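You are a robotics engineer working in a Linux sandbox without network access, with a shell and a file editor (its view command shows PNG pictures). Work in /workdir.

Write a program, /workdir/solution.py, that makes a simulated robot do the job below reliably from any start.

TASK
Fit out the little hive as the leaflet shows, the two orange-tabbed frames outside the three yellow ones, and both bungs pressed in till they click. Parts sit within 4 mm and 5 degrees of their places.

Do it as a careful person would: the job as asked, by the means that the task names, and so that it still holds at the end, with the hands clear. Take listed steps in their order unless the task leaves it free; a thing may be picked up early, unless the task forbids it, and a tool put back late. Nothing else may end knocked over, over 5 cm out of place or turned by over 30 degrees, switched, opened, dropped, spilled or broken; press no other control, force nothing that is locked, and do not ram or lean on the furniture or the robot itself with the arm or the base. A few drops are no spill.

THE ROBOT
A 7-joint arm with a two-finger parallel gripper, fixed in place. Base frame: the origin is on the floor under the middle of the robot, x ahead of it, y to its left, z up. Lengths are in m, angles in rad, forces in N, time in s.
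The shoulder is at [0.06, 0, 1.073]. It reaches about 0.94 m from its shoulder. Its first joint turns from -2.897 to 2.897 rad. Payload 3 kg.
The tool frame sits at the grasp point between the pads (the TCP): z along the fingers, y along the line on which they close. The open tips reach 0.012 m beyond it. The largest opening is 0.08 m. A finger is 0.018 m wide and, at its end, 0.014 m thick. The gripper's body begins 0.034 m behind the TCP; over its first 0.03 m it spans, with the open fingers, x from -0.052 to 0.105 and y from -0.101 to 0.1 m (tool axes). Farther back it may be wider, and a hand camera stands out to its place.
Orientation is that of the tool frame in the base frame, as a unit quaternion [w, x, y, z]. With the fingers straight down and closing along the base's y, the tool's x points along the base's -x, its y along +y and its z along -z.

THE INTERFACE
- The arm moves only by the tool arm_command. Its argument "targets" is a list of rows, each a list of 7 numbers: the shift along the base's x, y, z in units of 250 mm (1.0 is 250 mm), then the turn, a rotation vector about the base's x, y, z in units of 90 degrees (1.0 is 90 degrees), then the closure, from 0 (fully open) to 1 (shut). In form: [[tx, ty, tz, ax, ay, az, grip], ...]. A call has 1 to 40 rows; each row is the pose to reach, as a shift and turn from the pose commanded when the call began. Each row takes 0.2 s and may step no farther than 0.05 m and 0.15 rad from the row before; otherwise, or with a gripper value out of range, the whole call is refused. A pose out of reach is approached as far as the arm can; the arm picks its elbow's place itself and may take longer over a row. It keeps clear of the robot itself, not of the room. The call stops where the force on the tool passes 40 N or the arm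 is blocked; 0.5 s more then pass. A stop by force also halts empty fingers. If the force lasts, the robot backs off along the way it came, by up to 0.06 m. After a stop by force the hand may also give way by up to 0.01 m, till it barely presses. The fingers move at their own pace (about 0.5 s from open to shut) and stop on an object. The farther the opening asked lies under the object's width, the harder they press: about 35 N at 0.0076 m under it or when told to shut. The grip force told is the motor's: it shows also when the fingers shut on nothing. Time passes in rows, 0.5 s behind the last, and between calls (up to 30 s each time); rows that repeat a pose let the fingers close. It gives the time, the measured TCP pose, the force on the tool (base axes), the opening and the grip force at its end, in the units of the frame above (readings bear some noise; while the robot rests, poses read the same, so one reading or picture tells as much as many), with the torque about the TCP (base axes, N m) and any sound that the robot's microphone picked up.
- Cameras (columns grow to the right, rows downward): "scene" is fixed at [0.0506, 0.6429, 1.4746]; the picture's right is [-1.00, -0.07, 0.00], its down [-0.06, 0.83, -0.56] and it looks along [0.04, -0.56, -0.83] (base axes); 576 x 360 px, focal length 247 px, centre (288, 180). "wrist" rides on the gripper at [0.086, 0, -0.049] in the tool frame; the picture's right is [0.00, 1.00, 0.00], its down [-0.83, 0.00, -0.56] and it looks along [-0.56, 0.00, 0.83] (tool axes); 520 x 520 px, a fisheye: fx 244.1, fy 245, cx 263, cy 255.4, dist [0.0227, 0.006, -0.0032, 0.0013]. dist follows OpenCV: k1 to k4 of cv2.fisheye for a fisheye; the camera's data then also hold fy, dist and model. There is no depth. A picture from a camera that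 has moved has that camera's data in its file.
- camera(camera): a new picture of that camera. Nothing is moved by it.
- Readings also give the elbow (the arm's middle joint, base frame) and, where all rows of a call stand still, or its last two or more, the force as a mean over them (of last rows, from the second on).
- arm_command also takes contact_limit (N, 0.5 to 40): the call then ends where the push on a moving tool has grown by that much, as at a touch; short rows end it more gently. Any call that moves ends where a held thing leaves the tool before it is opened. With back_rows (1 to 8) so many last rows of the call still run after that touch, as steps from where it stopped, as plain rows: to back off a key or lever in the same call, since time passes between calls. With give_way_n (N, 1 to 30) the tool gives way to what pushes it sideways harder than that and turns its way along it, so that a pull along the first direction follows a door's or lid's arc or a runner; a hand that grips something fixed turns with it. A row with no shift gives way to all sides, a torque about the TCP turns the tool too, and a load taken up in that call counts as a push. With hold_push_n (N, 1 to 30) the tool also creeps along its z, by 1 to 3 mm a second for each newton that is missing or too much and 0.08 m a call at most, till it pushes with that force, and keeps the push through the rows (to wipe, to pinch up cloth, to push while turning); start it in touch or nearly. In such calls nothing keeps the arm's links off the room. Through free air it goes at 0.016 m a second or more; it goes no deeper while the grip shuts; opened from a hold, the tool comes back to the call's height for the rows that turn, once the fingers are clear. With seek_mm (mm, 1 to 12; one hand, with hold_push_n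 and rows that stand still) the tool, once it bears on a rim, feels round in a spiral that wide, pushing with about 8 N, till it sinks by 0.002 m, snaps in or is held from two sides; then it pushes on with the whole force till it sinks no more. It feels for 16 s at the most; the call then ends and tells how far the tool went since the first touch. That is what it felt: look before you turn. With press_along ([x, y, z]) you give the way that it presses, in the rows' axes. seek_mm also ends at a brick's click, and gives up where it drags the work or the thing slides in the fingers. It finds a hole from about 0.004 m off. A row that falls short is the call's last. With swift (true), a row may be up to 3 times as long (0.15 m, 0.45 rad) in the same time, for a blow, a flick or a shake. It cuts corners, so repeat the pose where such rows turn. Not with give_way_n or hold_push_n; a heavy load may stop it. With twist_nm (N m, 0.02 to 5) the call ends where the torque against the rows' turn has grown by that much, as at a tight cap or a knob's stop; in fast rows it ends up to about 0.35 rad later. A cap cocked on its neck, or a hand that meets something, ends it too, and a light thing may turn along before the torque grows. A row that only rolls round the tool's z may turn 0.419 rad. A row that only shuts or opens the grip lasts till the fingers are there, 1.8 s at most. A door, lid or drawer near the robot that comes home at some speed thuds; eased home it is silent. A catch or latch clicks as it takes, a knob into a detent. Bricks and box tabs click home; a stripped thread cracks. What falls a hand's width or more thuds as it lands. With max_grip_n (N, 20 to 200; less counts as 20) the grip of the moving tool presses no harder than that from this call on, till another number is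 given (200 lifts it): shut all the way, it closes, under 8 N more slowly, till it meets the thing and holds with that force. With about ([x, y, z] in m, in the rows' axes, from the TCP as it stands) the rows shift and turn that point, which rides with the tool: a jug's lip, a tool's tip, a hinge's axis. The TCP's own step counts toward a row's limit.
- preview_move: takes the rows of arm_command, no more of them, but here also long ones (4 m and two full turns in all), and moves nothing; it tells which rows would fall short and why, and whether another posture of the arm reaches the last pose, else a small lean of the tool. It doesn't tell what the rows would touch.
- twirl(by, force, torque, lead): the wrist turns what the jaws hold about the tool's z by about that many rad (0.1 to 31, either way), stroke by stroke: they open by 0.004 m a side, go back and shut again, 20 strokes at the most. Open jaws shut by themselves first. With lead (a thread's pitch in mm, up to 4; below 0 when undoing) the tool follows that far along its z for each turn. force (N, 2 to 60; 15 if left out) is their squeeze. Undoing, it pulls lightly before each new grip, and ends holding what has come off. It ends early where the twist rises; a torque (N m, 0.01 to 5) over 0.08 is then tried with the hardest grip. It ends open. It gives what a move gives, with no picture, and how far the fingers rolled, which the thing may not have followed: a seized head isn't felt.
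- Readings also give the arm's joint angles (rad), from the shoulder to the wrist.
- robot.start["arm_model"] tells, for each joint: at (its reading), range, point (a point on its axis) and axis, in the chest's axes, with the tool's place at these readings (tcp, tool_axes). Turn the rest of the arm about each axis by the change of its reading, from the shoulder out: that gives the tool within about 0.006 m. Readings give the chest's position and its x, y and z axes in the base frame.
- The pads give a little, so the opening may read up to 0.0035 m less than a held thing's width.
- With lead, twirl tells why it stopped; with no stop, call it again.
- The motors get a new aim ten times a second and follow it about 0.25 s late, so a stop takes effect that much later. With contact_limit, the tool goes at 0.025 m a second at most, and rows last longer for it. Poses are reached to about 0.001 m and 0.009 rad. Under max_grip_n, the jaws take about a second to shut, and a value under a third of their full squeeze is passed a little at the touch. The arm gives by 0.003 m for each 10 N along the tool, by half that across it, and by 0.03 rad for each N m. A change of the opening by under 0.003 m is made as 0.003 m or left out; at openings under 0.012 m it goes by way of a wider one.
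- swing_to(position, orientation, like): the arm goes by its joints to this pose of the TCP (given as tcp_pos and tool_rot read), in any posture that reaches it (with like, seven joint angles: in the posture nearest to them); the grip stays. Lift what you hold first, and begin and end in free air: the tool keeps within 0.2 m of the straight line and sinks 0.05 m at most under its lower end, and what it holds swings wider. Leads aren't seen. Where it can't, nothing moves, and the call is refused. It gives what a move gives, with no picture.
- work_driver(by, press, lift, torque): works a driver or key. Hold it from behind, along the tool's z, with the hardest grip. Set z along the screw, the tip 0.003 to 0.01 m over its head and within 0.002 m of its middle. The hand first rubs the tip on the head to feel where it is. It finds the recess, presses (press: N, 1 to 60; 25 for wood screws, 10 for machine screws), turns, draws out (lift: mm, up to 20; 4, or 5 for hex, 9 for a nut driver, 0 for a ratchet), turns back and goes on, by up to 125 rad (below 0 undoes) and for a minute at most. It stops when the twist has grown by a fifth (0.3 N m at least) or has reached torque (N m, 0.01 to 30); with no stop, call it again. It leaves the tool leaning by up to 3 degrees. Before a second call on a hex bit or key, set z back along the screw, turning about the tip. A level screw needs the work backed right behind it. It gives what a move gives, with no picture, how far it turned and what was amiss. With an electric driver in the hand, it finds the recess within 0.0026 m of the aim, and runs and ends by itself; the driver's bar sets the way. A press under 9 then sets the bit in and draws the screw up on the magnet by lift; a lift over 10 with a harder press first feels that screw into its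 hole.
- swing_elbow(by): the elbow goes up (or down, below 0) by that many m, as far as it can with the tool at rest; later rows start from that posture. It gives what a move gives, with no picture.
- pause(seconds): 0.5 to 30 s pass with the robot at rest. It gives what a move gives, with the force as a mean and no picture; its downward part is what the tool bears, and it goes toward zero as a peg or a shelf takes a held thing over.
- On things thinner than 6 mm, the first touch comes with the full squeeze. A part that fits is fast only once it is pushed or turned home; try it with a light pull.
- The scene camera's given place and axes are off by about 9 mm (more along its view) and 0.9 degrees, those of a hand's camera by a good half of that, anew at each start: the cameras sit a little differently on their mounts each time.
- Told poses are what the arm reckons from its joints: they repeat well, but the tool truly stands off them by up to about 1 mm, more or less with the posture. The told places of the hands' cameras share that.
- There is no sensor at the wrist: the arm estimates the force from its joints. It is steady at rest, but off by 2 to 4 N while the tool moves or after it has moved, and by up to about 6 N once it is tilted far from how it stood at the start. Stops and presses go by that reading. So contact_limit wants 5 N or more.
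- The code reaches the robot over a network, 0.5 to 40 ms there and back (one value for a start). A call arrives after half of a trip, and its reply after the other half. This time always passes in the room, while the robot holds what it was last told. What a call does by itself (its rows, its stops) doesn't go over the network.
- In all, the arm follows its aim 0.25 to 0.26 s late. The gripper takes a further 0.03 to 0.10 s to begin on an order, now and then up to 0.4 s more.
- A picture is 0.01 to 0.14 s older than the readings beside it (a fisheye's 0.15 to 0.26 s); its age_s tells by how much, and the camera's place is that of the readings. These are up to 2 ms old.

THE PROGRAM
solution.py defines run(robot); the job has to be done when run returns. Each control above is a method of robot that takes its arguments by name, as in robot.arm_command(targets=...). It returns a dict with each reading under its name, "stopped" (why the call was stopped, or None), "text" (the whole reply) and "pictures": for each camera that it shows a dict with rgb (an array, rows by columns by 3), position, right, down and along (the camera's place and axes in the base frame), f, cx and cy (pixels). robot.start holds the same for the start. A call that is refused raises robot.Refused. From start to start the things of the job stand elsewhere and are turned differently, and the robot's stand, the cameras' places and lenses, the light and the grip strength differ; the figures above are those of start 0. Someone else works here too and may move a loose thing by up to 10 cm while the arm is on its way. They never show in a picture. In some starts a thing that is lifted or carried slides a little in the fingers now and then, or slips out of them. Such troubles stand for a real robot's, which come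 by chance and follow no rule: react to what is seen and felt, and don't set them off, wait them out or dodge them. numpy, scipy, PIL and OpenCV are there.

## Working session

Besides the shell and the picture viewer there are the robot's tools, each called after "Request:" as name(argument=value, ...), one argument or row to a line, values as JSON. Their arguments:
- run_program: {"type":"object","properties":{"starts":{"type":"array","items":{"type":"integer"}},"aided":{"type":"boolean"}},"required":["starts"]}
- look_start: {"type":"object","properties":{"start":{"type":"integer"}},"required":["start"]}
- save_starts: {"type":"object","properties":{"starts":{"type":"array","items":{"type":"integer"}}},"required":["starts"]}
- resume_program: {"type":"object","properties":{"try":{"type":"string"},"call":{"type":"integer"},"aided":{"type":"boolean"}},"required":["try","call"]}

Start 0 reads:
time_s: 0.0
tcp_pos: [0.422, 0.0783, 1.0823]
tool_rot: [-0.001, 0.001, 1.0, 0.0]
force: [0.0, 0.0, 0.0]
wrist_torque: [0.0, 0.0, 0.0]
gripper_width: 0.08
grip_force: 0.0
joint angles: [0.201, -0.562, 0.012, 2.588, 0.007, 1.115, 0.208]
elbow: [-0.037, -0.0188, 1.384]
chest position: [-0.0, -0.0001, 1.073]
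chest axes: [[1.0, 0.0, 0.0], [0.0, 1.0, 0.0], [0.0, 0.0, 1.0]]
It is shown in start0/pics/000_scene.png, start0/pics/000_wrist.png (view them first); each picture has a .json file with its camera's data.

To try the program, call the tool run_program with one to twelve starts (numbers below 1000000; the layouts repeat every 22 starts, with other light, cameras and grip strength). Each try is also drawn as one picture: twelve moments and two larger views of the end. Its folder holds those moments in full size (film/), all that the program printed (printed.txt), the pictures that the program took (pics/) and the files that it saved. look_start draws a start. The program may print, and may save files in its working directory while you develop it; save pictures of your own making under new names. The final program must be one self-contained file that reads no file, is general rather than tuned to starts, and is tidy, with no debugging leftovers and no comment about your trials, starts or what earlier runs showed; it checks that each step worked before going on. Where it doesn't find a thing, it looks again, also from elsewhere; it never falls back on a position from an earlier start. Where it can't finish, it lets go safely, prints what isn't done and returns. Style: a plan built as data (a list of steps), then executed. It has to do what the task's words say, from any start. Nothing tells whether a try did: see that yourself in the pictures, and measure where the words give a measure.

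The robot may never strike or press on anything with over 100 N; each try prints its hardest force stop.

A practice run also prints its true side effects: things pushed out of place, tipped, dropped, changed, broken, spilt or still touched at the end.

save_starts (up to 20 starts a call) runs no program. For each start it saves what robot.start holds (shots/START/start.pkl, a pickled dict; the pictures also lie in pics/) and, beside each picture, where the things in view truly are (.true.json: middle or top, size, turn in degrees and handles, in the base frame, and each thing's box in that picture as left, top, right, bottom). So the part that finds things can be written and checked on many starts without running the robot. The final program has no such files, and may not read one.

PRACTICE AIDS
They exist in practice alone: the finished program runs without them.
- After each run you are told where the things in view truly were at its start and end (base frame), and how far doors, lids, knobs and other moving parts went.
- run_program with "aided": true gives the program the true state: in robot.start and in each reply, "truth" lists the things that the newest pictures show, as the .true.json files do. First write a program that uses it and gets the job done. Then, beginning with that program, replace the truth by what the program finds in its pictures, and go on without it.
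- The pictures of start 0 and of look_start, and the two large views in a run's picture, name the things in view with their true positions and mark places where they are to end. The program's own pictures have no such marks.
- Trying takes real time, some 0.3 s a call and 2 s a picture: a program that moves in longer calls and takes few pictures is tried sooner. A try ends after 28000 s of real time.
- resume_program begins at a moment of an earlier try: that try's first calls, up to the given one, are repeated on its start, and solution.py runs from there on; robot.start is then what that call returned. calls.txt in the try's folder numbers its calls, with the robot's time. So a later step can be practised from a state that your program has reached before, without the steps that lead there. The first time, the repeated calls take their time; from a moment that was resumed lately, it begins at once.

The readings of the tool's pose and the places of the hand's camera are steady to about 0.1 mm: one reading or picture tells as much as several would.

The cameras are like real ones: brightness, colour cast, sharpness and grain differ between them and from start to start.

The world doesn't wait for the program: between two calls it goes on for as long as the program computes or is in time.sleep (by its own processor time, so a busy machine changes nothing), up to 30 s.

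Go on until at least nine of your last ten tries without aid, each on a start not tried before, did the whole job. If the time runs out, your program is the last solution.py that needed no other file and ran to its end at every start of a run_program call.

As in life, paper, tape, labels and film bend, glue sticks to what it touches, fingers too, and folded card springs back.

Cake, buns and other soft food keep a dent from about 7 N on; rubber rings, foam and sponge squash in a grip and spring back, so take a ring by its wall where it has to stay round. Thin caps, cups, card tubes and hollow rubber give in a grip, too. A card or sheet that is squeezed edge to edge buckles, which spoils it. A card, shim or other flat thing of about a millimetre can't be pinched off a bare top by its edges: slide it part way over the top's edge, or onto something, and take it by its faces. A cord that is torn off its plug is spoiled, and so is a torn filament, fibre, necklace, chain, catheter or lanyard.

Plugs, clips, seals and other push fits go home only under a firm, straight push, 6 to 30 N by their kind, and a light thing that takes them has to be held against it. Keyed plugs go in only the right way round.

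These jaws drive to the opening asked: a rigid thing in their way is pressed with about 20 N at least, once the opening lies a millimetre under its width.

```bash
cd /workdir; ls -laR . | head -50; cat start0/pics/*.json; nproc; free -g
```

```text
.:
total 16
drwxr-xr-x  4 agent agent 4096 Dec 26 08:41 .
drwxr-xr-x 22 root  root  4096 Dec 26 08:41 ..
drwxr-xr-x  2 agent agent 4096 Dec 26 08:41 pics
drwxr-xr-x  3 agent agent 4096 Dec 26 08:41 start0

./pics:
total 8
drwxr-xr-x 2 agent agent 4096 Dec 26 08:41 .
drwxr-xr-x 4 agent agent 4096 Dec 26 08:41 ..

./start0:
total 12
drwxr-xr-x 3 agent agent 4096 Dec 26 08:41 .
drwxr-xr-x 4 agent agent 4096 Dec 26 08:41 ..
drwxr-xr-x 2 agent agent 4096 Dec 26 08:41 pics

./start0/pics:
total 696
drwxr-xr-x 2 agent agent   4096 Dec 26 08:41 .
drwxr-xr-x 3 agent agent   4096 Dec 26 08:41 ..
-rw-r--r-- 1 agent agent    198 Jan  1  1970 000_scene.json
-rw-r--r-- 1 agent agent 339867 Jan  1  1970 000_scene.png
-rw-r--r-- 1 agent agent    272 Jan  1  1970 000_wrist.json
-rw-r--r-- 1 agent agent 355211 Jan  1  1970 000_wrist.png
{"position": [0.0506, 0.6429, 1.4746], "right": [-0.9973, -0.0741, 0.0], "down": [-0.0613, 0.8254, -0.5612], "along": [0.0416, -0.5597, -0.8277], "f": 246.6, "cx": 288.0, "cy": 180.0, "age_s": 0.03}{"position": [0.3352, 0.0778, 1.1312], "right": [0.0009, 1.0, -0.0005], "down": [0.8276, -0.0004, 0.5613], "along": [0.5613, -0.0009, -0.8276], "f": 244.1, "cx": 263.0, "cy": 255.4, "fy": 245.0, "dist": [0.0227, 0.006, -0.0032, 0.0013], "model": "fisheye", "age_s": 0.231}2
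               total        used        free      shared  buff/cache   available
Mem:               3           0           3           0           0           3
Swap:              0           0           0
```

View /workdir/start0/pics/000_scene.png

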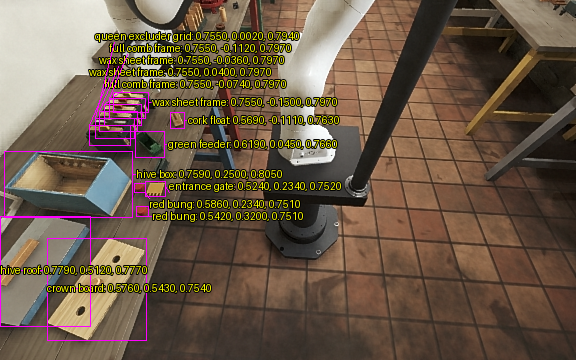

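View /workdir/start0/pics/000_wrist.png

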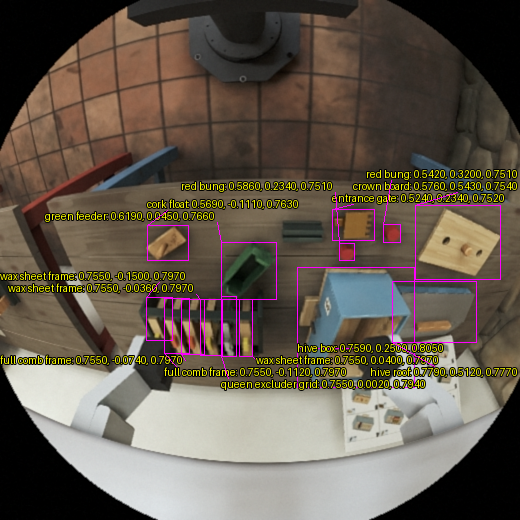

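Request:
save_starts(
  starts=[0,1,2,3,4,5,6,7,8,9,10,11,12,13,14,15,16,17,18,19],
)

```text
shots/0: start.pkl, pics/000_scene.true.json, pics/000_wrist.true.json
shots/1: start.pkl, pics/000_scene.true.json, pics/000_wrist.true.json
shots/2: start.pkl, pics/000_scene.true.json, pics/000_wrist.true.json
shots/3: start.pkl, pics/000_scene.true.json, pics/000_wrist.true.json
shots/4: start.pkl, pics/000_scene.true.json, pics/000_wrist.true.json
shots/5: start.pkl, pics/000_scene.true.json, pics/000_wrist.true.json
shots/6: start.pkl, pics/000_scene.true.json, pics/000_wrist.true.json
shots/7: start.pkl, pics/000_scene.true.json, pics/000_wrist.true.json
shots/8: start.pkl, pics/000_scene.true.json, pics/000_wrist.true.json
shots/9: start.pkl, pics/000_scene.true.json, pics/000_wrist.true.json
shots/10: start.pkl, pics/000_scene.true.json, pics/000_wrist.true.json
shots/11: start.pkl, pics/000_scene.true.json, pics/000_wrist.true.json
shots/12: start.pkl, pics/000_scene.true.json, pics/000_wrist.true.json
shots/13: start.pkl, pics/000_scene.true.json, pics/000_wrist.true.json
shots/14: start.pkl, pics/000_scene.true.json, pics/000_wrist.true.json
shots/15: start.pkl, pics/000_scene.true.json, pics/000_wrist.true.json
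shots/16: start.pkl, pics/000_scene.true.json, pics/000_wrist.true.json
shots/17: start.pkl, pics/000_scene.true.json, pics/000_wrist.true.json
shots/18: start.pkl, pics/000_scene.true.json, pics/000_wrist.true.json
shots/19: start.pkl, pics/000_scene.true.json, pics/000_wrist.true.json
```

Request:
look_start(
  start=1,
)

```text
time_s: 0.0
tcp_pos: [0.3756, 0.3172, 1.1028]
tool_rot: [0.001, 0.0, 1.0, 0.0]
force: [0.0, 0.0, 0.0]
wrist_torque: [0.0, 0.0, 0.0]
gripper_width: 0.0799
grip_force: 0.1
joint angles: [0.778, -0.328, 0.01, 2.339, 0.003, 1.129, 0.787]
elbow: [0.0428, -0.0161, 1.3991]
chest position: [-0.0, 0.0001, 1.0729]
chest axes: [[1.0, -0.0002, 0.0], [0.0002, 1.0, 0.0], [0.0, 0.0, 1.0]]
pictures: runs/002_start1/pics/000_scene.png, runs/002_start1/pics/000_wrist.png
```

```bash
cd /workdir; ls shots/0 shots/0/pics; cat shots/0/pics/000_wrist.true.json; echo; python3 -c "
import pickle
d=pickle.load(open('shots/0/start.pkl','rb'))
for k,v in d.items():
    if k!='pictures': print(k,':',v)
for k,v in d['pictures'].items(): print(k,{a:b for a,b in v.items() if a!='rgb'})
"; python3 -V; python3 -c "import cv2,numpy,scipy;print(cv2.__version__,numpy.__version__,scipy.__version__)"; pip list 2>/dev/null
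```

```text
shots/0:
pics
start.pkl

shots/0/pics:
000_scene.json
000_scene.png
000_scene.true.json
000_wrist.json
000_wrist.png
000_wrist.true.json
{"time_s": 0.0, "things": [{"name": "hive box", "centre": [0.759, 0.25, 0.805], "size": [0.248, 0.172, 0.131], "yaw": -3.0, "tilt": 0, "foot_top_z": [0.74, 0.871], "box": [297, 267, 414, 387]}, {"name": "full comb frame", "centre": [0.755, -0.074, 0.797], "size": [0.02, 0.116, 0.094], "yaw": -90.0, "tilt": 0, "foot_top_z": [0.75, 0.844], "box": [181, 299, 204, 354]}, {"name": "wax sheet frame", "centre": [0.755, 0.04, 0.797], "size": [0.02, 0.116, 0.094], "yaw": -90.0, "tilt": 0, "foot_top_z": [0.75, 0.844], "box": [239, 299, 252, 356]}, {"name": "wax sheet frame", "centre": [0.755, -0.036, 0.797], "size": [0.02, 0.116, 0.094], "yaw": -90.0, "tilt": 0, "foot_top_z": [0.75, 0.844], "box": [200, 299, 222, 355]}, {"name": "wax sheet frame", "centre": [0.755, -0.15, 0.797], "size": [0.02, 0.116, 0.094], "yaw": -90.0, "tilt": 0, "foot_top_z": [0.75, 0.844], "box": [146, 297, 172, 340]}, {"name": "full comb frame", "centre": [0.755, -0.112, 0.797], "size": [0.02, 0.116, 0.094], "yaw": -90.0, "tilt": 0, "foot_top_z": [0.75, 0.844], "box": [164, 298, 189, 353]}, {"name": "queen excluder grid", "centre": [0.755, 0.002, 0.794], "size": [0.012, 0.116, 0.1], "yaw": -90.0, "tilt": 0, "foot_top_z": [0.744, 0.844], "box": [221, 296, 236, 356]}, {"name": "green feeder", "centre": [0.619, 0.045, 0.766], "size": [0.044, 0.116, 0.052], "yaw": -127.0, "tilt": 0, "foot_top_z": [0.74, 0.792], "box": [221, 242, 276, 299]}, {"name": "cork float", "centre": [0.569, -0.111, 0.763], "size": [0.034, 0.084, 0.046], "yaw": 32.0, "tilt": 0, "foot_top_z": [0.74, 0.786], "box": [147, 225, 188, 260]}, {"name": "entrance gate", "centre": [0.524, 0.234, 0.752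], "size": [0.051, 0.024, 0.066], "yaw": 4.0, "tilt": 90, "foot_top_z": [0.74, 0.764], "box": [332, 209, 374, 240]}, {"name": "crown board", "centre": [0.576, 0.543, 0.754], "size": [0.234, 0.126, 0.029], "yaw": -103.0, "tilt": 0, "foot_top_z": [0.74, 0.769], "box": [415, 205, 500, 279]}, {"name": "hive roof", "centre": [0.779, 0.512, 0.777], "size": [0.27, 0.168, 0.074], "yaw": -96.0, "tilt": 0, "foot_top_z": [0.74, 0.814], "box": [392, 281, 476, 342]}, {"name": "red bung", "centre": [0.586, 0.234, 0.751], "size": [0.03, 0.03, 0.023], "yaw": -172.0, "tilt": 0, "foot_top_z": [0.74, 0.763], "box": [339, 243, 354, 260]}, {"name": "red bung", "centre": [0.542, 0.32, 0.751], "size": [0.03, 0.03, 0.023], "yaw": 178.0, "tilt": 0, "foot_top_z": [0.74, 0.763], "box": [383, 224, 400, 242]}]}
stopped : None
text : time_s: 0.0
tcp_pos: [0.422, 0.0783, 1.0823]
tool_rot: [-0.001, 0.001, 1.0, 0.0]
force: [0.0, 0.0, 0.0]
wrist_torque: [0.0, 0.0, 0.0]
gripper_width: 0.08
grip_force: 0.0
joint angles: [0.201, -0.562, 0.012, 2.588, 0.007, 1.115, 0.208]
elbow: [-0.037, -0.0188, 1.384]
chest position: [-0.0, -0.0001, 1.073]
chest axes: [[1.0, 0.0, 0.0], [0.0, 1.0, 0.0], [0.0, 0.0, 1.0]]
time_s : 0.0
tcp_pos : [0.422, 0.0783, 1.0823]
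tool_rot : [-0.001, 0.001, 1.0, 0.0]
force : [0.0, 0.0, 0.0]
wrist_torque : [0.0, 0.0, 0.0]
gripper_width : 0.08
grip_force : 0.0
joint angles : [0.201, -0.562, 0.012, 2.588, 0.007, 1.115, 0.208]
elbow : [-0.037, -0.0188, 1.384]
chest position : [-0.0, -0.0001, 1.073]
chest axes : [[1.0, 0.0, 0.0], [0.0, 1.0, 0.0], [0.0, 0.0, 1.0]]
arm_model : {'at': [0.20001, -0.56252, 0.01152, 2.5892, 0.00716, 1.11596, 0.20804], 'range': [[-2.86234, 2.86234], [-1.72788, 1.72788], [-2.86234, 2.86234], [0.10472, 3.03687], [-2.86234, 2.86234], [-0.57596, 3.12414], [-3.64774, 2.07694]], 'point': [[0.06, 0.0, 0.0], [0.06, 0.0, 0.0], [-0.1052, -0.0335, 0.2673], [-0.037, -0.0187, 0.3113], [0.3359, 0.0601, 0.2163], [0.3359, 0.0601, 0.2163], [0.4219, 0.0782, 0.1092]], 'axis': [[0.0, 0.0, 1.0], [-0.1987, 0.9801, 0.0], [-0.5227, -0.106, 0.8459], [-0.2083, 0.9781, -0.0061], [0.8788, 0.1844, -0.4402], [-0.2052, 0.9787, 0.0002], [-0.001, 0.0, -1.0]], 'slides': [False, False, False, False, False, False, False], 'tcp': [0.4218, 0.0782, 0.0092], 'tool_axes': [[-1.0, 0.0014, 0.001], [0.0014, 1.0, 0.0], [-0.001, 0.0, -1.0]]}
scene {'position': array([0.0506, 0.6429, 1.4746]), 'right': array([-0.9973, -0.0741,  0.    ]), 'down': array([-0.0613,  0.8254, -0.5612]), 'along': array([ 0.0416, -0.5597, -0.8277]), 'f': 246.6, 'cx': 288.0, 'cy': 180.0, 'age_s': 0.03}
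wrist {'position': array([0.3352, 0.0778, 1.1312]), 'right': array([ 9.e-04,  1.e+00, -5.e-04]), 'down': array([ 8.276e-01, -4.000e-04,  5.613e-01]), 'along': array([ 0.5613, -0.0009, -0.8276]), 'f': 244.1, 'cx': 263.0, 'cy': 255.4, 'fy': 245.0, 'dist': array([ 0.0227,  0.006 , -0.0032,  0.0013]), 'model': 'fisheye', 'age_s': 0.231}
Python 3.13.15
4.12.0 2.3.5 1.16.1
```

View /workdir/runs/002_start1/pics/000_wrist.png

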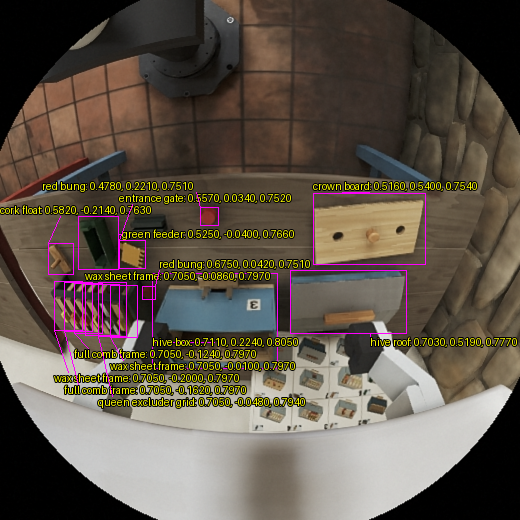

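View /workdir/runs/002_start1/pics/000_scene.png

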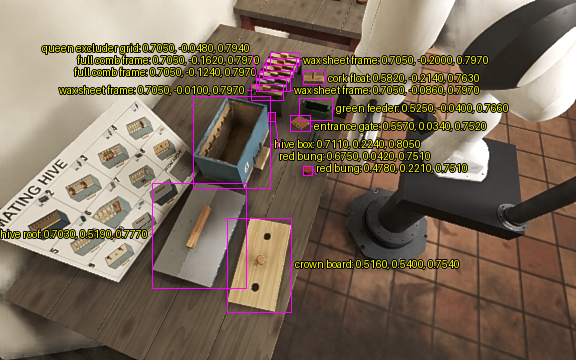

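```bash
cd /workdir; mkdir -p dev; cat > dev/lay.py <<'E'
import json,pickle,sys
import numpy as np
for s in range(20):
    d=pickle.load(open(f'shots/{s}/start.pkl','rb'))
    th={}
    for c in ('scene','wrist'):
        for t in json.load(open(f'shots/{s}/pics/000_{c}.true.json'))['things']:
            th[(t['name'],tuple(t['centre']))]=t
    print('--',s,d['tcp_pos'],d['tool_rot'],d['chest position'],d['pictures']['scene']['position'],d['pictures']['scene']['f'],d['pictures']['wrist']['f'])
    for k in sorted(th):
        t=th[k];print('   ',t['name'],t['centre'],t['size'],t['yaw'],t['tilt'],t['foot_top_z'],{a:b for a,b in t.items() if a not in('name','centre','size','yaw','tilt','foot_top_z','box')} or '')
E
python3 dev/lay.py | head -130
python3 -c "
from PIL import Image
im=Image.new('RGB',(520*4,520*3))
for i in range(12): im.paste(Image.open(f'shots/{i}/pics/000_wrist.png'),((i%4)*520,(i//4)*520))
im.save('dev/m.png')
im=Image.new('RGB',(576*3,360*4))
for i in range(12): im.paste(Image.open(f'shots/{i}/pics/000_scene.png'),((i%3)*576,(i//3)*360))
im.save('dev/m2.png')
"
```

```text
-- 0 [0.422, 0.0783, 1.0823] [-0.001, 0.001, 1.0, 0.0] [-0.0, -0.0001, 1.073] [0.0506 0.6429 1.4746] 246.6 244.1
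    cork float [0.569, -0.111, 0.763] [0.034, 0.084, 0.046] 32.0 0 [0.74, 0.786] 
    crown board [0.576, 0.543, 0.754] [0.234, 0.126, 0.029] -103.0 0 [0.74, 0.769] 
    entrance gate [0.524, 0.234, 0.752] [0.051, 0.024, 0.066] 4.0 90 [0.74, 0.764] 
    full comb frame [0.755, -0.112, 0.797] [0.02, 0.116, 0.094] -90.0 0 [0.75, 0.844] 
    full comb frame [0.755, -0.074, 0.797] [0.02, 0.116, 0.094] -90.0 0 [0.75, 0.844] 
    green feeder [0.619, 0.045, 0.766] [0.044, 0.116, 0.052] -127.0 0 [0.74, 0.792] 
    hive box [0.759, 0.25, 0.805] [0.248, 0.172, 0.131] -3.0 0 [0.74, 0.871] 
    hive roof [0.779, 0.512, 0.777] [0.27, 0.168, 0.074] -96.0 0 [0.74, 0.814] 
    queen excluder grid [0.755, 0.002, 0.794] [0.012, 0.116, 0.1] -90.0 0 [0.744, 0.844] 
    red bung [0.542, 0.32, 0.751] [0.03, 0.03, 0.023] 178.0 0 [0.74, 0.763] 
    red bung [0.586, 0.234, 0.751] [0.03, 0.03, 0.023] -172.0 0 [0.74, 0.763] 
    wax sheet frame [0.755, -0.15, 0.797] [0.02, 0.116, 0.094] -90.0 0 [0.75, 0.844] 
    wax sheet frame [0.755, -0.036, 0.797] [0.02, 0.116, 0.094] -90.0 0 [0.75, 0.844] 
    wax sheet frame [0.755, 0.04, 0.797] [0.02, 0.116, 0.094] -90.0 0 [0.75, 0.844] 
-- 1 [0.3756, 0.3172, 1.1028] [0.001, 0.0, 1.0, 0.0] [-0.0, 0.0001, 1.0729] [0.402  0.6441 1.4735] 255.7 244.1
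    cork float [0.582, -0.214, 0.763] [0.034, 0.084, 0.046] 106.0 0 [0.74, 0.786] 
    crown board [0.516, 0.54, 0.754] [0.234, 0.126, 0.029] -82.0 0 [0.74, 0.769] 
    entrance gate [0.557, 0.034, 0.752] [0.051, 0.024, 0.066] -26.0 90 [0.74, 0.764] 
    full comb frame [0.705, -0.162, 0.797] [0.02, 0.116, 0.094] -90.0 0 [0.75, 0.844] 
    full comb frame [0.705, -0.124, 0.797] [0.02, 0.116, 0.094] -90.0 0 [0.75, 0.844] 
    green feeder [0.525, -0.04, 0.766] [0.044, 0.116, 0.052] -90.0 0 [0.74, 0.792] 
    hive box [0.711, 0.224, 0.805] [0.248, 0.172, 0.131] -88.0 0 [0.74, 0.871] 
    hive roof [0.703, 0.519, 0.777] [0.27, 0.168, 0.074] -87.0 0 [0.74, 0.814] 
    queen excluder grid [0.705, -0.048, 0.794] [0.012, 0.116, 0.1] -90.0 0 [0.744, 0.844] 
    red bung [0.478, 0.221, 0.751] [0.03, 0.03, 0.023] 95.0 0 [0.74, 0.763] 
    red bung [0.675, 0.042, 0.751] [0.03, 0.03, 0.023] -69.0 0 [0.74, 0.763] 
    wax sheet frame [0.705, -0.2, 0.797] [0.02, 0.116, 0.094] -90.0 0 [0.75, 0.844] 
    wax sheet frame [0.705, -0.086, 0.797] [0.02, 0.116, 0.094] -90.0 0 [0.75, 0.844] 
    wax sheet frame [0.705, -0.01, 0.797] [0.02, 0.116, 0.094] -90.0 0 [0.75, 0.844] 
-- 2 [0.3815, 0.2995, 1.0556] [0.0, 0.0, 1.0, 0.0] [0.0, 0.0001, 1.0729] [ 0.0567 -0.4932  1.4767] 232.7 244.1
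    cork float [0.679, -0.246, 0.763] [0.034, 0.084, 0.046] 30.0 0 [0.74, 0.786] 
    crown board [0.599, 0.505, 0.754] [0.234, 0.126, 0.029] -89.0 0 [0.74, 0.769] 
    entrance gate [0.573, 0.249, 0.752] [0.051, 0.024, 0.066] 166.0 90 [0.74, 0.764] 
    full comb frame [0.805, -0.212, 0.797] [0.02, 0.116, 0.094] -90.0 0 [0.75, 0.844] 
    full comb frame [0.805, -0.174, 0.797] [0.02, 0.116, 0.094] -90.0 0 [0.75, 0.844] 
    green feeder [0.635, -0.081, 0.766] [0.044, 0.116, 0.052] 153.0 0 [0.74, 0.792] 
    hive box [0.78, 0.138, 0.805] [0.248, 0.172, 0.131] 30.0 0 [0.74, 0.871] 
    hive roof [0.806, 0.483, 0.777] [0.27, 0.168, 0.074] -102.0 0 [0.74, 0.814] 
    queen excluder grid [0.805, -0.098, 0.794] [0.012, 0.116, 0.1] -90.0 0 [0.744, 0.844] 
    red bung [0.541, -0.023, 0.751] [0.03, 0.03, 0.023] 3.0 0 [0.74, 0.763] 
    red bung [0.579, -0.192, 0.751] [0.03, 0.03, 0.023] -128.0 0 [0.74, 0.763] 
    wax sheet frame [0.805, -0.25, 0.797] [0.02, 0.116, 0.094] -90.0 0 [0.75, 0.844] 
    wax sheet frame [0.805, -0.136, 0.797] [0.02, 0.116, 0.094] -90.0 0 [0.75, 0.844] 
    wax sheet frame [0.805, -0.06, 0.797] [0.02, 0.116, 0.094] -90.0 0 [0.75, 0.844] 
-- 3 [0.3518, -0.1826, 1.0428] [0.0, 0.0, 1.0, 0.0] [-0.0001, 0.0001, 1.073] [ 0.4063 -0.4977  1.4743] 218.7 244.1
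    cork float [0.535, -0.27, 0.763] [0.034, 0.084, 0.046] -157.0 0 [0.74, 0.786] 
    crown board [0.555, 0.471, 0.754] [0.234, 0.126, 0.029] 77.0 0 [0.74, 0.769] 
    entrance gate [0.539, 0.174, 0.752] [0.051, 0.024, 0.066] -11.0 90 [0.74, 0.764] 
    full comb frame [0.755, -0.212, 0.797] [0.02, 0.116, 0.094] -90.0 0 [0.75, 0.844] 
    full comb frame [0.755, -0.174, 0.797] [0.02, 0.116, 0.094] -90.0 0 [0.75, 0.844] 
    green feeder [0.63, -0.141, 0.766] [0.044, 0.116, 0.052] 35.0 0 [0.74, 0.792] 
    hive box [0.751, 0.115, 0.805] [0.248, 0.172, 0.131] 8.0 0 [0.74, 0.871] 
    hive roof [0.746, 0.448, 0.777] [0.27, 0.168, 0.074] -91.0 0 [0.74, 0.814] 
    queen excluder grid [0.755, -0.098, 0.794] [0.012, 0.116, 0.1] -90.0 0 [0.744, 0.844] 
    red bung [0.482, 0.064, 0.751] [0.03, 0.03, 0.023] -96.0 0 [0.74, 0.763] 
    red bung [0.532, -0.025, 0.751] [0.03, 0.03, 0.023] -148.0 0 [0.74, 0.763] 
    wax sheet frame [0.755, -0.25, 0.797] [0.02, 0.116, 0.094] -90.0 0 [0.75, 0.844] 
    wax sheet frame [0.755, -0.136, 0.797] [0.02, 0.116, 0.094] -90.0 0 [0.75, 0.844] 
    wax sheet frame [0.755, -0.06, 0.797] [0.02, 0.116, 0.094] -90.0 0 [0.75, 0.844] 
-- 4 [0.4992, 0.2052, 1.0907] [0.0, 0.001, 1.0, 0.002] [-0.0, -0.0, 1.0728] [ 0.052  -0.4922  1.4753] 221.4 244.1
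    cork float [0.549, -0.153, 0.763] [0.034, 0.084, 0.046] 121.0 0 [0.74, 0.786] 
    crown board [0.512, 0.481, 0.754] [0.234, 0.126, 0.029] -94.0 0 [0.74, 0.769] 
    entrance gate [0.502, 0.275, 0.752] [0.051, 0.024, 0.066] 12.0 90 [0.74, 0.764] 
    full comb frame [0.705, -0.162, 0.797] [0.02, 0.116, 0.094] -90.0 0 [0.75, 0.844] 
    full comb frame [0.705, -0.124, 0.797] [0.02, 0.116, 0.094] -90.0 0 [0.75, 0.844] 
    green feeder [0.553, -0.052, 0.766] [0.044, 0.116, 0.052] 117.0 0 [0.74, 0.792] 
    hive box [0.686, 0.118, 0.805] [0.248, 0.172, 0.131] 177.0 0 [0.74, 0.871] 
    hive roof [0.713, 0.544, 0.777] [0.27, 0.168, 0.074] -76.0 0 [0.74, 0.814] 
    queen excluder grid [0.705, -0.048, 0.794] [0.012, 0.116, 0.1] -90.0 0 [0.744, 0.844] 
    red bung [0.595, 0.285, 0.751] [0.03, 0.03, 0.023] 163.0 0 [0.74, 0.763] 
    red bung [0.656, 0.273, 0.751] [0.03, 0.03, 0.023] 111.0 0 [0.74, 0.763] 
    wax sheet frame [0.705, -0.2, 0.797] [0.02, 0.116, 0.094] -90.0 0 [0.75, 0.844] 
    wax sheet frame [0.705, -0.086, 0.797] [0.02, 0.116, 0.094] -90.0 0 [0.75, 0.844] 
    wax sheet frame [0.705, -0.01, 0.797] [0.02, 0.116, 0.094] -90.0 0 [0.75, 0.844] 
-- 5 [0.3514, 0.3345, 1.1216] [0.0, 0.0, 1.0, 0.0] [-0.0001, -0.0001, 1.0731] [ 0.2245 -0.4893  1.3192] 227.9 244.1
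    cork float [0.592, 0.117, 0.763] [0.034, 0.084, 0.046] -144.0 0 [0.74, 0.786] 
    crown board [0.51, 0.597, 0.754] [0.234, 0.126, 0.029] 83.0 0 [0.74, 0.769] 
    entrance gate [0.517, 0.139, 0.749] [0.051, 0.024, 0.066] -112.0 61 [0.723, 0.776] 
    full comb frame [0.705, -0.062, 0.797] [0.02, 0.116, 0.094] -90.0 0 [0.75, 0.844] 
    full comb frame [0.705, -0.024, 0.797] [0.02, 0.116, 0.094] -90.0 0 [0.75, 0.844] 
    green feeder [0.572, -0.105, 0.766] [0.044, 0.116, 0.052] -164.0 0 [0.74, 0.792] 
    hive box [0.673, 0.308, 0.805] [0.248, 0.172, 0.131] -90.0 0 [0.74, 0.871] 
    hive roof [0.719, 0.619, 0.777] [0.27, 0.168, 0.074] -97.0 0 [0.74, 0.814] 
    queen excluder grid [0.705, 0.052, 0.794] [0.012, 0.116, 0.1] -90.0 0 [0.744, 0.844] 
    red bung [0.448, 0.298, 0.751] [0.03, 0.03, 0.023] 22.0 0 [0.74, 0.763] 
    red bung [0.471, 0.025, 0.751] [0.03, 0.03, 0.023] -23.0 0 [0.74, 0.763] 
    wax sheet frame [0.705, -0.1, 0.797] [0.02, 0.116, 0.094] -90.0 0 [0.75, 0.844] 
    wax sheet frame [0.705, 0.014, 0.797] [0.02, 0.116, 0.094] -90.0 0 [0.75, 0.844] 
    wax sheet frame [0.705, 0.09, 0.797] [0.02, 0.116, 0.094] -90.0 0 [0.75, 0.844] 
-- 6 [0.4875, -0.1641, 1.1269] [0.0, 0.0, 1.0, 0.0] [-0.0001, -0.0001, 1.0728] [0.0591 0.4952 1.3175] 279.5 244.1
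    cork float [0.58, -0.19, 0.763] [0.034, 0.084, 0.046] -42.0 0 [0.74, 0.786] 
    crown board [0.505, 0.589, 0.754] [0.234, 0.126, 0.029] 89.0 0 [0.74, 0.769] 
    entrance gate [0.441, 0.146, 0.752] [0.051, 0.024, 0.066] -11.0 90 [0.74, 0.764] 
    full comb frame [0.705, -0.162, 0.797] [0.02, 0.116, 0.094] -90.0 0 [0.75, 0.844] 
    full comb frame [0.705, -0.124, 0.797] [0.02, 0.116, 0.094] -90.0 0 [0.75, 0.844] 
    green feeder [0.533, -0.055, 0.766] [0.044, 0.116, 0.052] -174.0 0 [0.74, 0.792] 
    hive box [0.695, 0.145, 0.805] [0.248, 0.172, 0.131] -164.0 0 [0.74, 0.871] 
    hive roof [0.713, 0.496, 0.777] [0.27, 0.168, 0.074] 74.0 0 [0.74, 0.814] 
    queen excluder grid [0.705, -0.048, 0.794] [0.012, 0.116, 0.1] -90.0 0 [0.744, 0.844] 
    red bung [0.49, 0.394, 0.751] [0.03, 0.03, 0.023] -1.0 0 [0.74, 0.763] 
    red bung [0.515, 0.342, 0.751] [0.03, 0.03, 0.023] 4.0 0 [0.74, 0.763] 
    wax sheet frame [0.705, -0.2, 0.797] [0.02, 0.116, 0.094] -90.0 0 [0.75, 0.844] 
    wax sheet frame [0.705, -0.086, 0.797] [0.02, 0.116, 0.094] -90.0 0 [0.75, 0.844] 
    wax sheet frame [0.705, -0.01, 0.797] [0.02, 0.116, 0.094] -90.0 0 [0.75, 0.844] 
-- 7 [0.3665, -0.2253, 1.1118] [0.0, 0.0, 1.0, 0.0] [-0.0001, -0.0001, 1.0729] [ 0.3996 -0.4924  1.475 ] 291.0 244.1
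    cork float [0.537, -0.067, 0.763] [0.034, 0.084, 0.046] 24.0 0 [0.74, 0.786] 
    crown board [0.548, 0.485, 0.754] [0.234, 0.126, 0.029] -90.0 0 [0.74, 0.769] 
    entrance gate [0.488, 0.15, 0.768] [0.051, 0.024, 0.066] 84.0 22 [0.733, 0.803] 
    full comb frame [0.705, -0.112, 0.797] [0.02, 0.116, 0.094] -90.0 0 [0.75, 0.844] 
    full comb frame [0.705, -0.074, 0.797] [0.02, 0.116, 0.094] -90.0 0 [0.75, 0.844] 
    green feeder [0.524, 0.063, 0.766] [0.044, 0.116, 0.052] -88.0 0 [0.74, 0.792] 
    hive box [0.731, 0.205, 0.805] [0.248, 0.172, 0.131] -83.0 0 [0.74, 0.871] 
    hive roof [0.745, 0.504, 0.777] [0.27, 0.168, 0.074] -98.0 0 [0.74, 0.814] 
    queen excluder grid [0.705, 0.002, 0.794] [0.012, 0.116, 0.1] -90.0 0 [0.744, 0.844] 
    red bung [0.453, -0.029, 0.751] [0.03, 0.03, 0.023] -132.0 0 [0.74, 0.763] 
    red bung [0.463, 0.304, 0.751] [0.03, 0.03, 0.023] 44.0 0 [0.74, 0.763] 
    wax sheet frame [0.705, -0.15, 0.797] [0.02, 0.116, 0.094] -90.0 0 [0.75, 0.844] 
    wax sheet frame [0.705, -0.036, 0.797] [0.02, 0.116, 0.094] -90.0 0 [0.75, 0.844] 
    wax sheet frame [0.705, 0.04, 0.797] [0.02, 0.116, 0.094] -90.0 0 [0.75, 0.844] 
-- 8 [0.4025, -0.0941, 1.1086] [0.0, 0.0, 1.0, 0.0] [0.0001, 0.0001, 1.0732] [0.2289 0.6451 1.3169] 223.3 244.1
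    cork float [0.874, -0.314, 0.763] [0.034, 0.084, 0.046] 21.0 0 [0.74, 0.786] 
    crown board [0.536, 0.39, 0.754] [0.234, 0.126, 0.029] 84.0 0 [0.74, 0.769] 
    entrance gate [0.59, 0.131, 0.752] [0.051, 0.024, 0.066] -127.0 90 [0.74, 0.764] 
    full comb frame [0.755, -0.162, 0.797] [0.02, 0.116, 0.094] -90.0 0 [0.75, 0.844] 
    full comb frame [0.755, -0.124, 0.797] [0.02, 0.116, 0.094] -90.0 0 [0.75, 0.844] 
    green feeder [0.644, -0.185, 0.766] [0.044, 0.116, 0.052] -177.0 0 [0.74, 0.792] 
    hive box [0.788, 0.199, 0.805] [0.248, 0.172, 0.131] -88.0 0 [0.74, 0.871] 
    hive roof [0.72, 0.547, 0.777] [0.27, 0.168, 0.074] -92.0 0 [0.74, 0.814] 
    queen excluder grid [0.755, -0.048, 0.794] [0.012, 0.116, 0.1] -90.0 0 [0.744, 0.844] Traceback (most recent call last):
  File "/workdir/dev/lay.py", line 11, in <module>
    t=th[k];print('   ',t['name'],t['centre'],t['size'],t['yaw'],t['tilt'],t['foot_top_z'],{a:b for a,b in t.items() if a not in('name','centre','size','yaw','tilt','foot_top_z','box')} or '')
            ~~~~~^^^^^^^^^^^^^^^^^^^^^^^^^^^^^^^^^^^^^^^^^^^^^^^^^^^^^^^^^^^^^^^^^^^^^^^^^^^^^^^^^^^^^^^^^^^^^^^^^^^^^^^^^^^^^^^^^^^^^^^^^^^^^^^^^^^^^^^^^^^^^^^^^^^^^^^^^^^^^^^^^^^^^^^^^^^^^^^
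BrokenPipeError: [Errno 32] Broken pipe
```

View /workdir/dev/m.png

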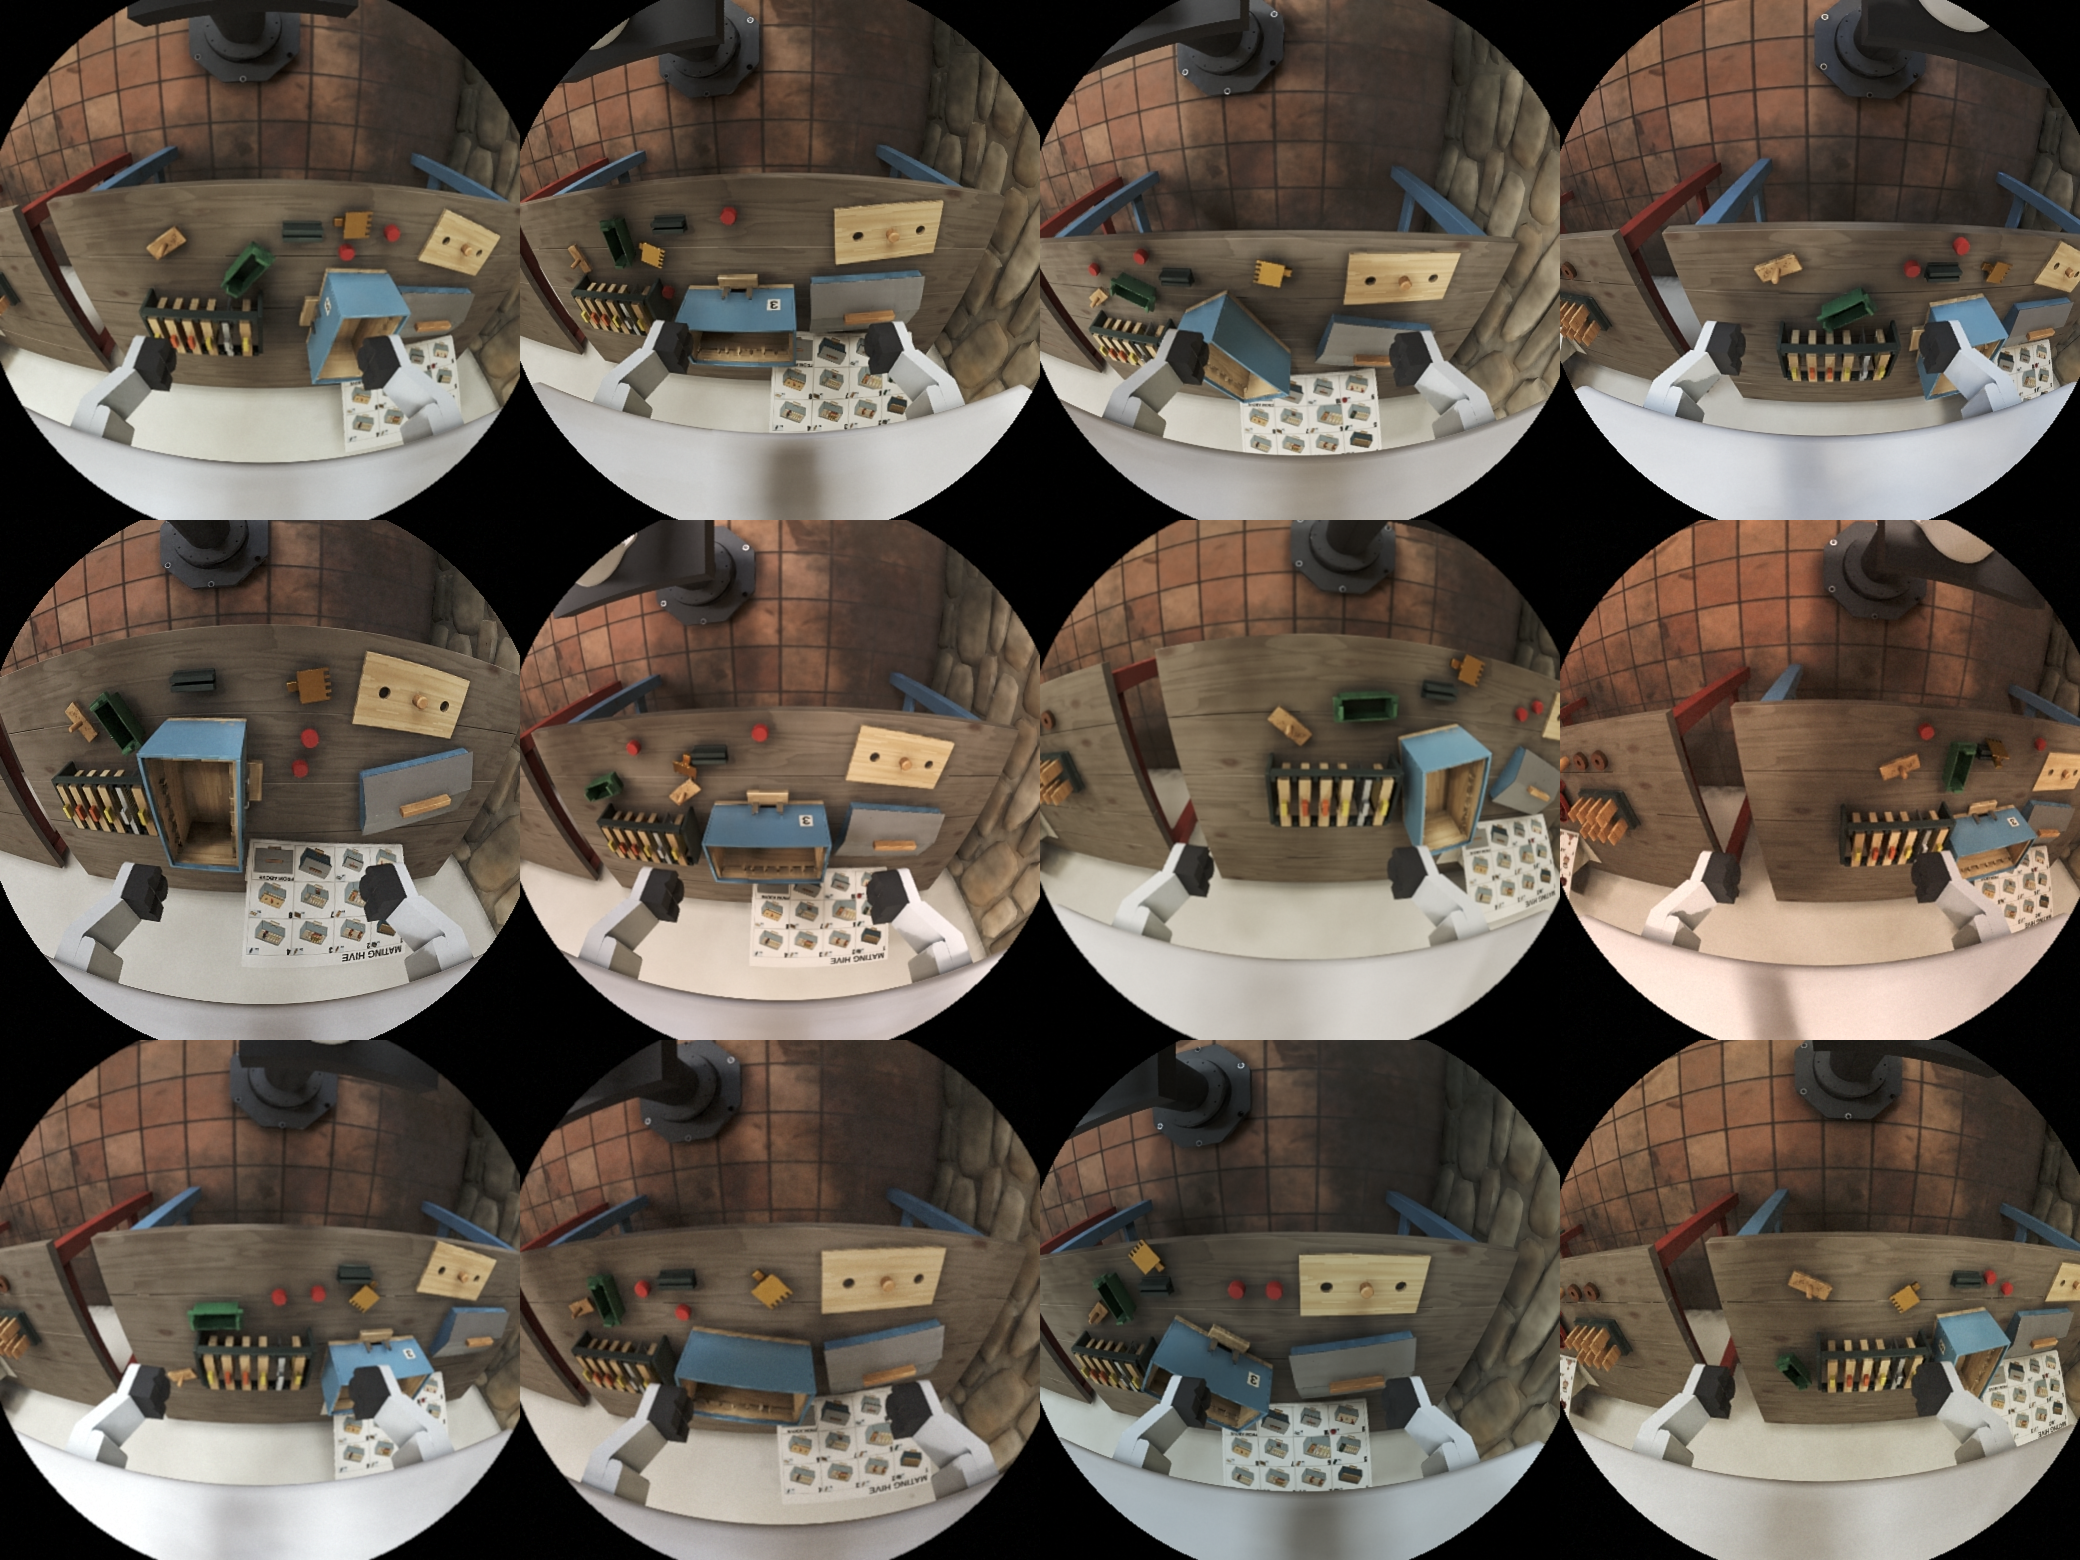

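View /workdir/dev/m2.png

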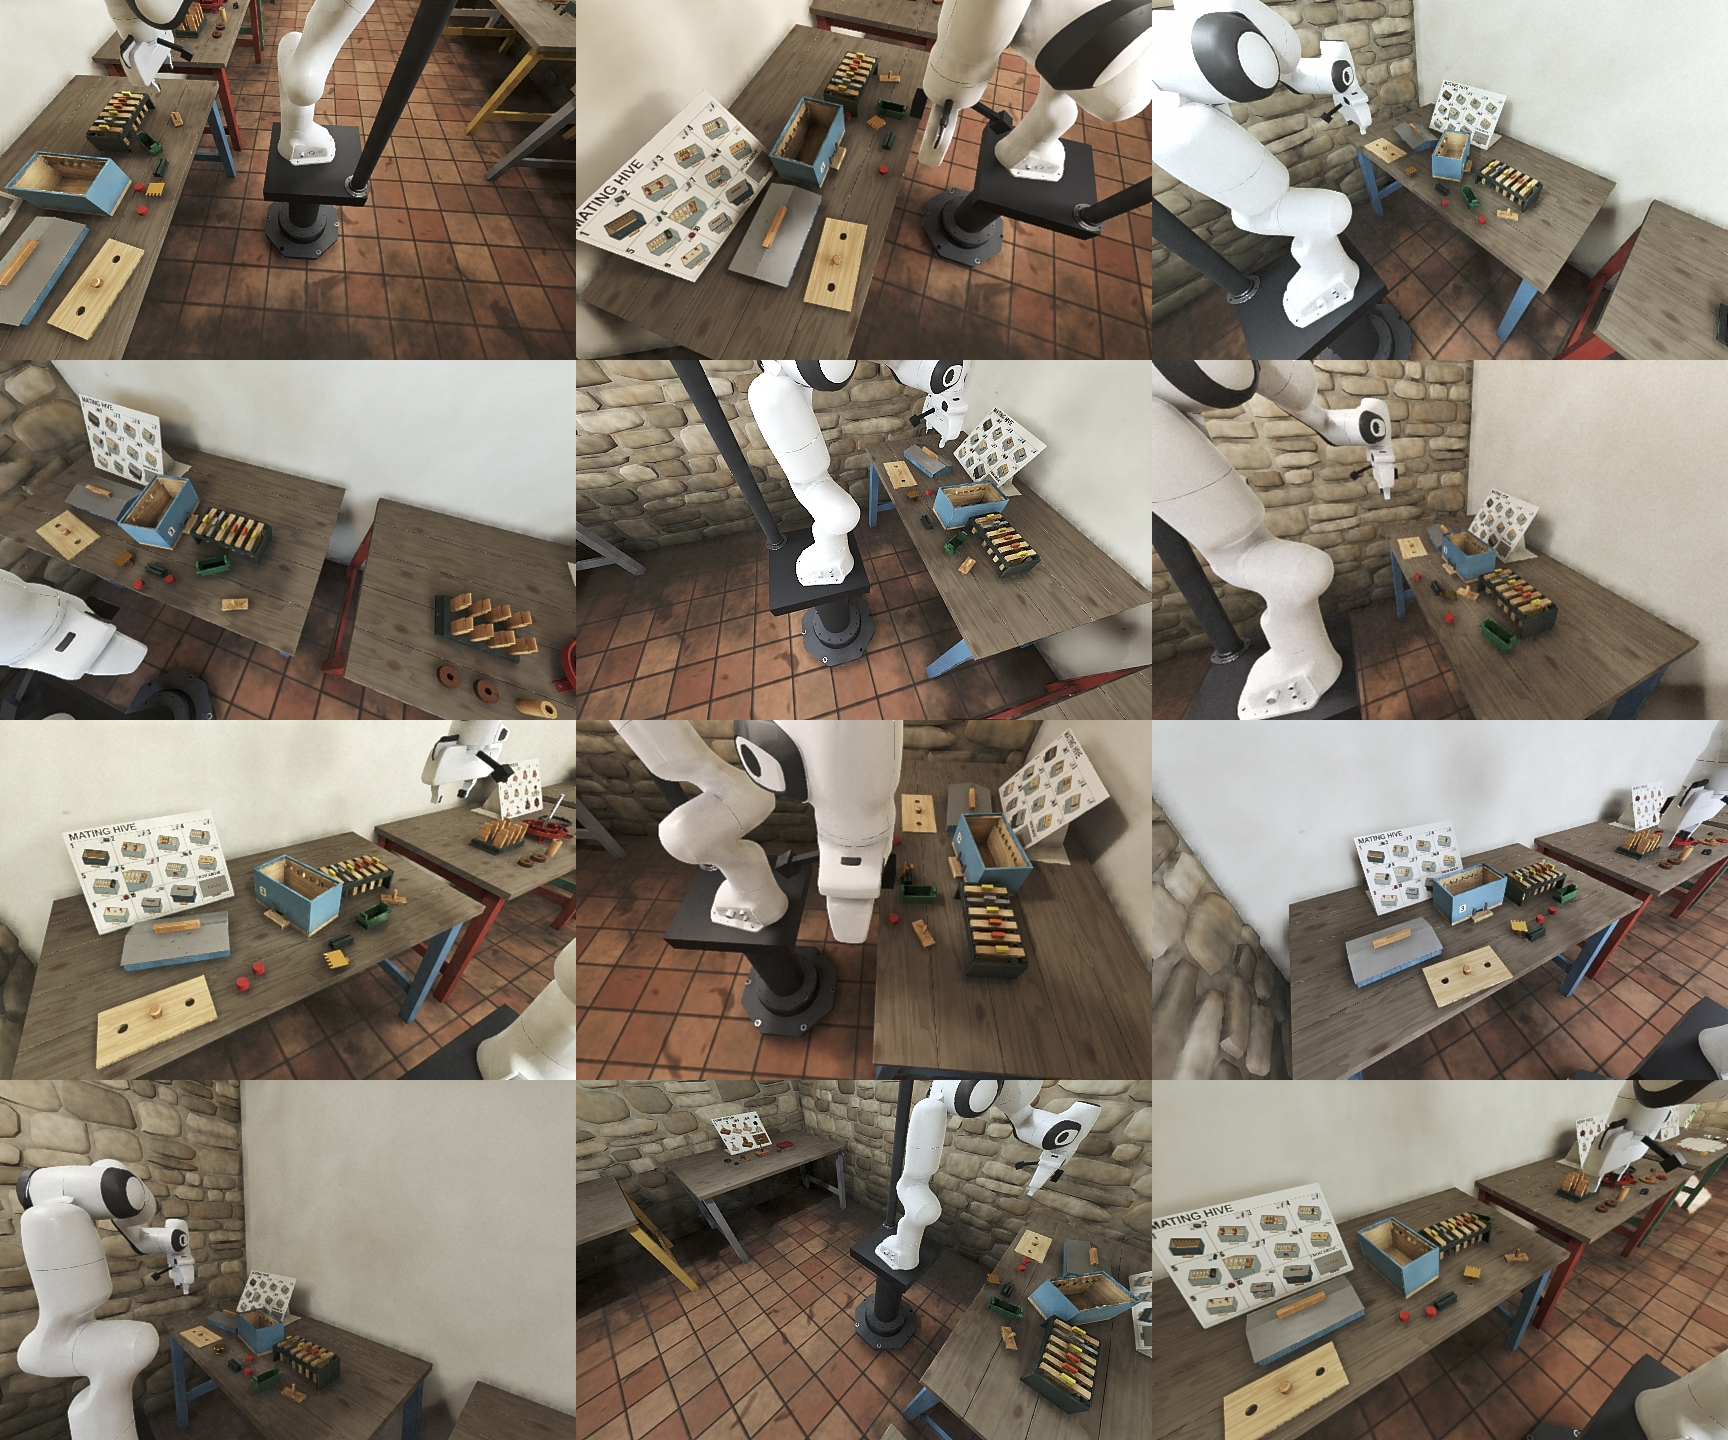

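Request:
save_starts(
  starts=[20,21,22,23,27,29],
)

```text
shots/20: start.pkl, pics/000_scene.true.json, pics/000_wrist.true.json
shots/21: start.pkl, pics/000_scene.true.json, pics/000_wrist.true.json
shots/22: start.pkl, pics/000_scene.true.json, pics/000_wrist.true.json
shots/23: start.pkl, pics/000_scene.true.json, pics/000_wrist.true.json
shots/27: start.pkl, pics/000_scene.true.json, pics/000_wrist.true.json
shots/29: start.pkl, pics/000_scene.true.json, pics/000_wrist.true.json
```

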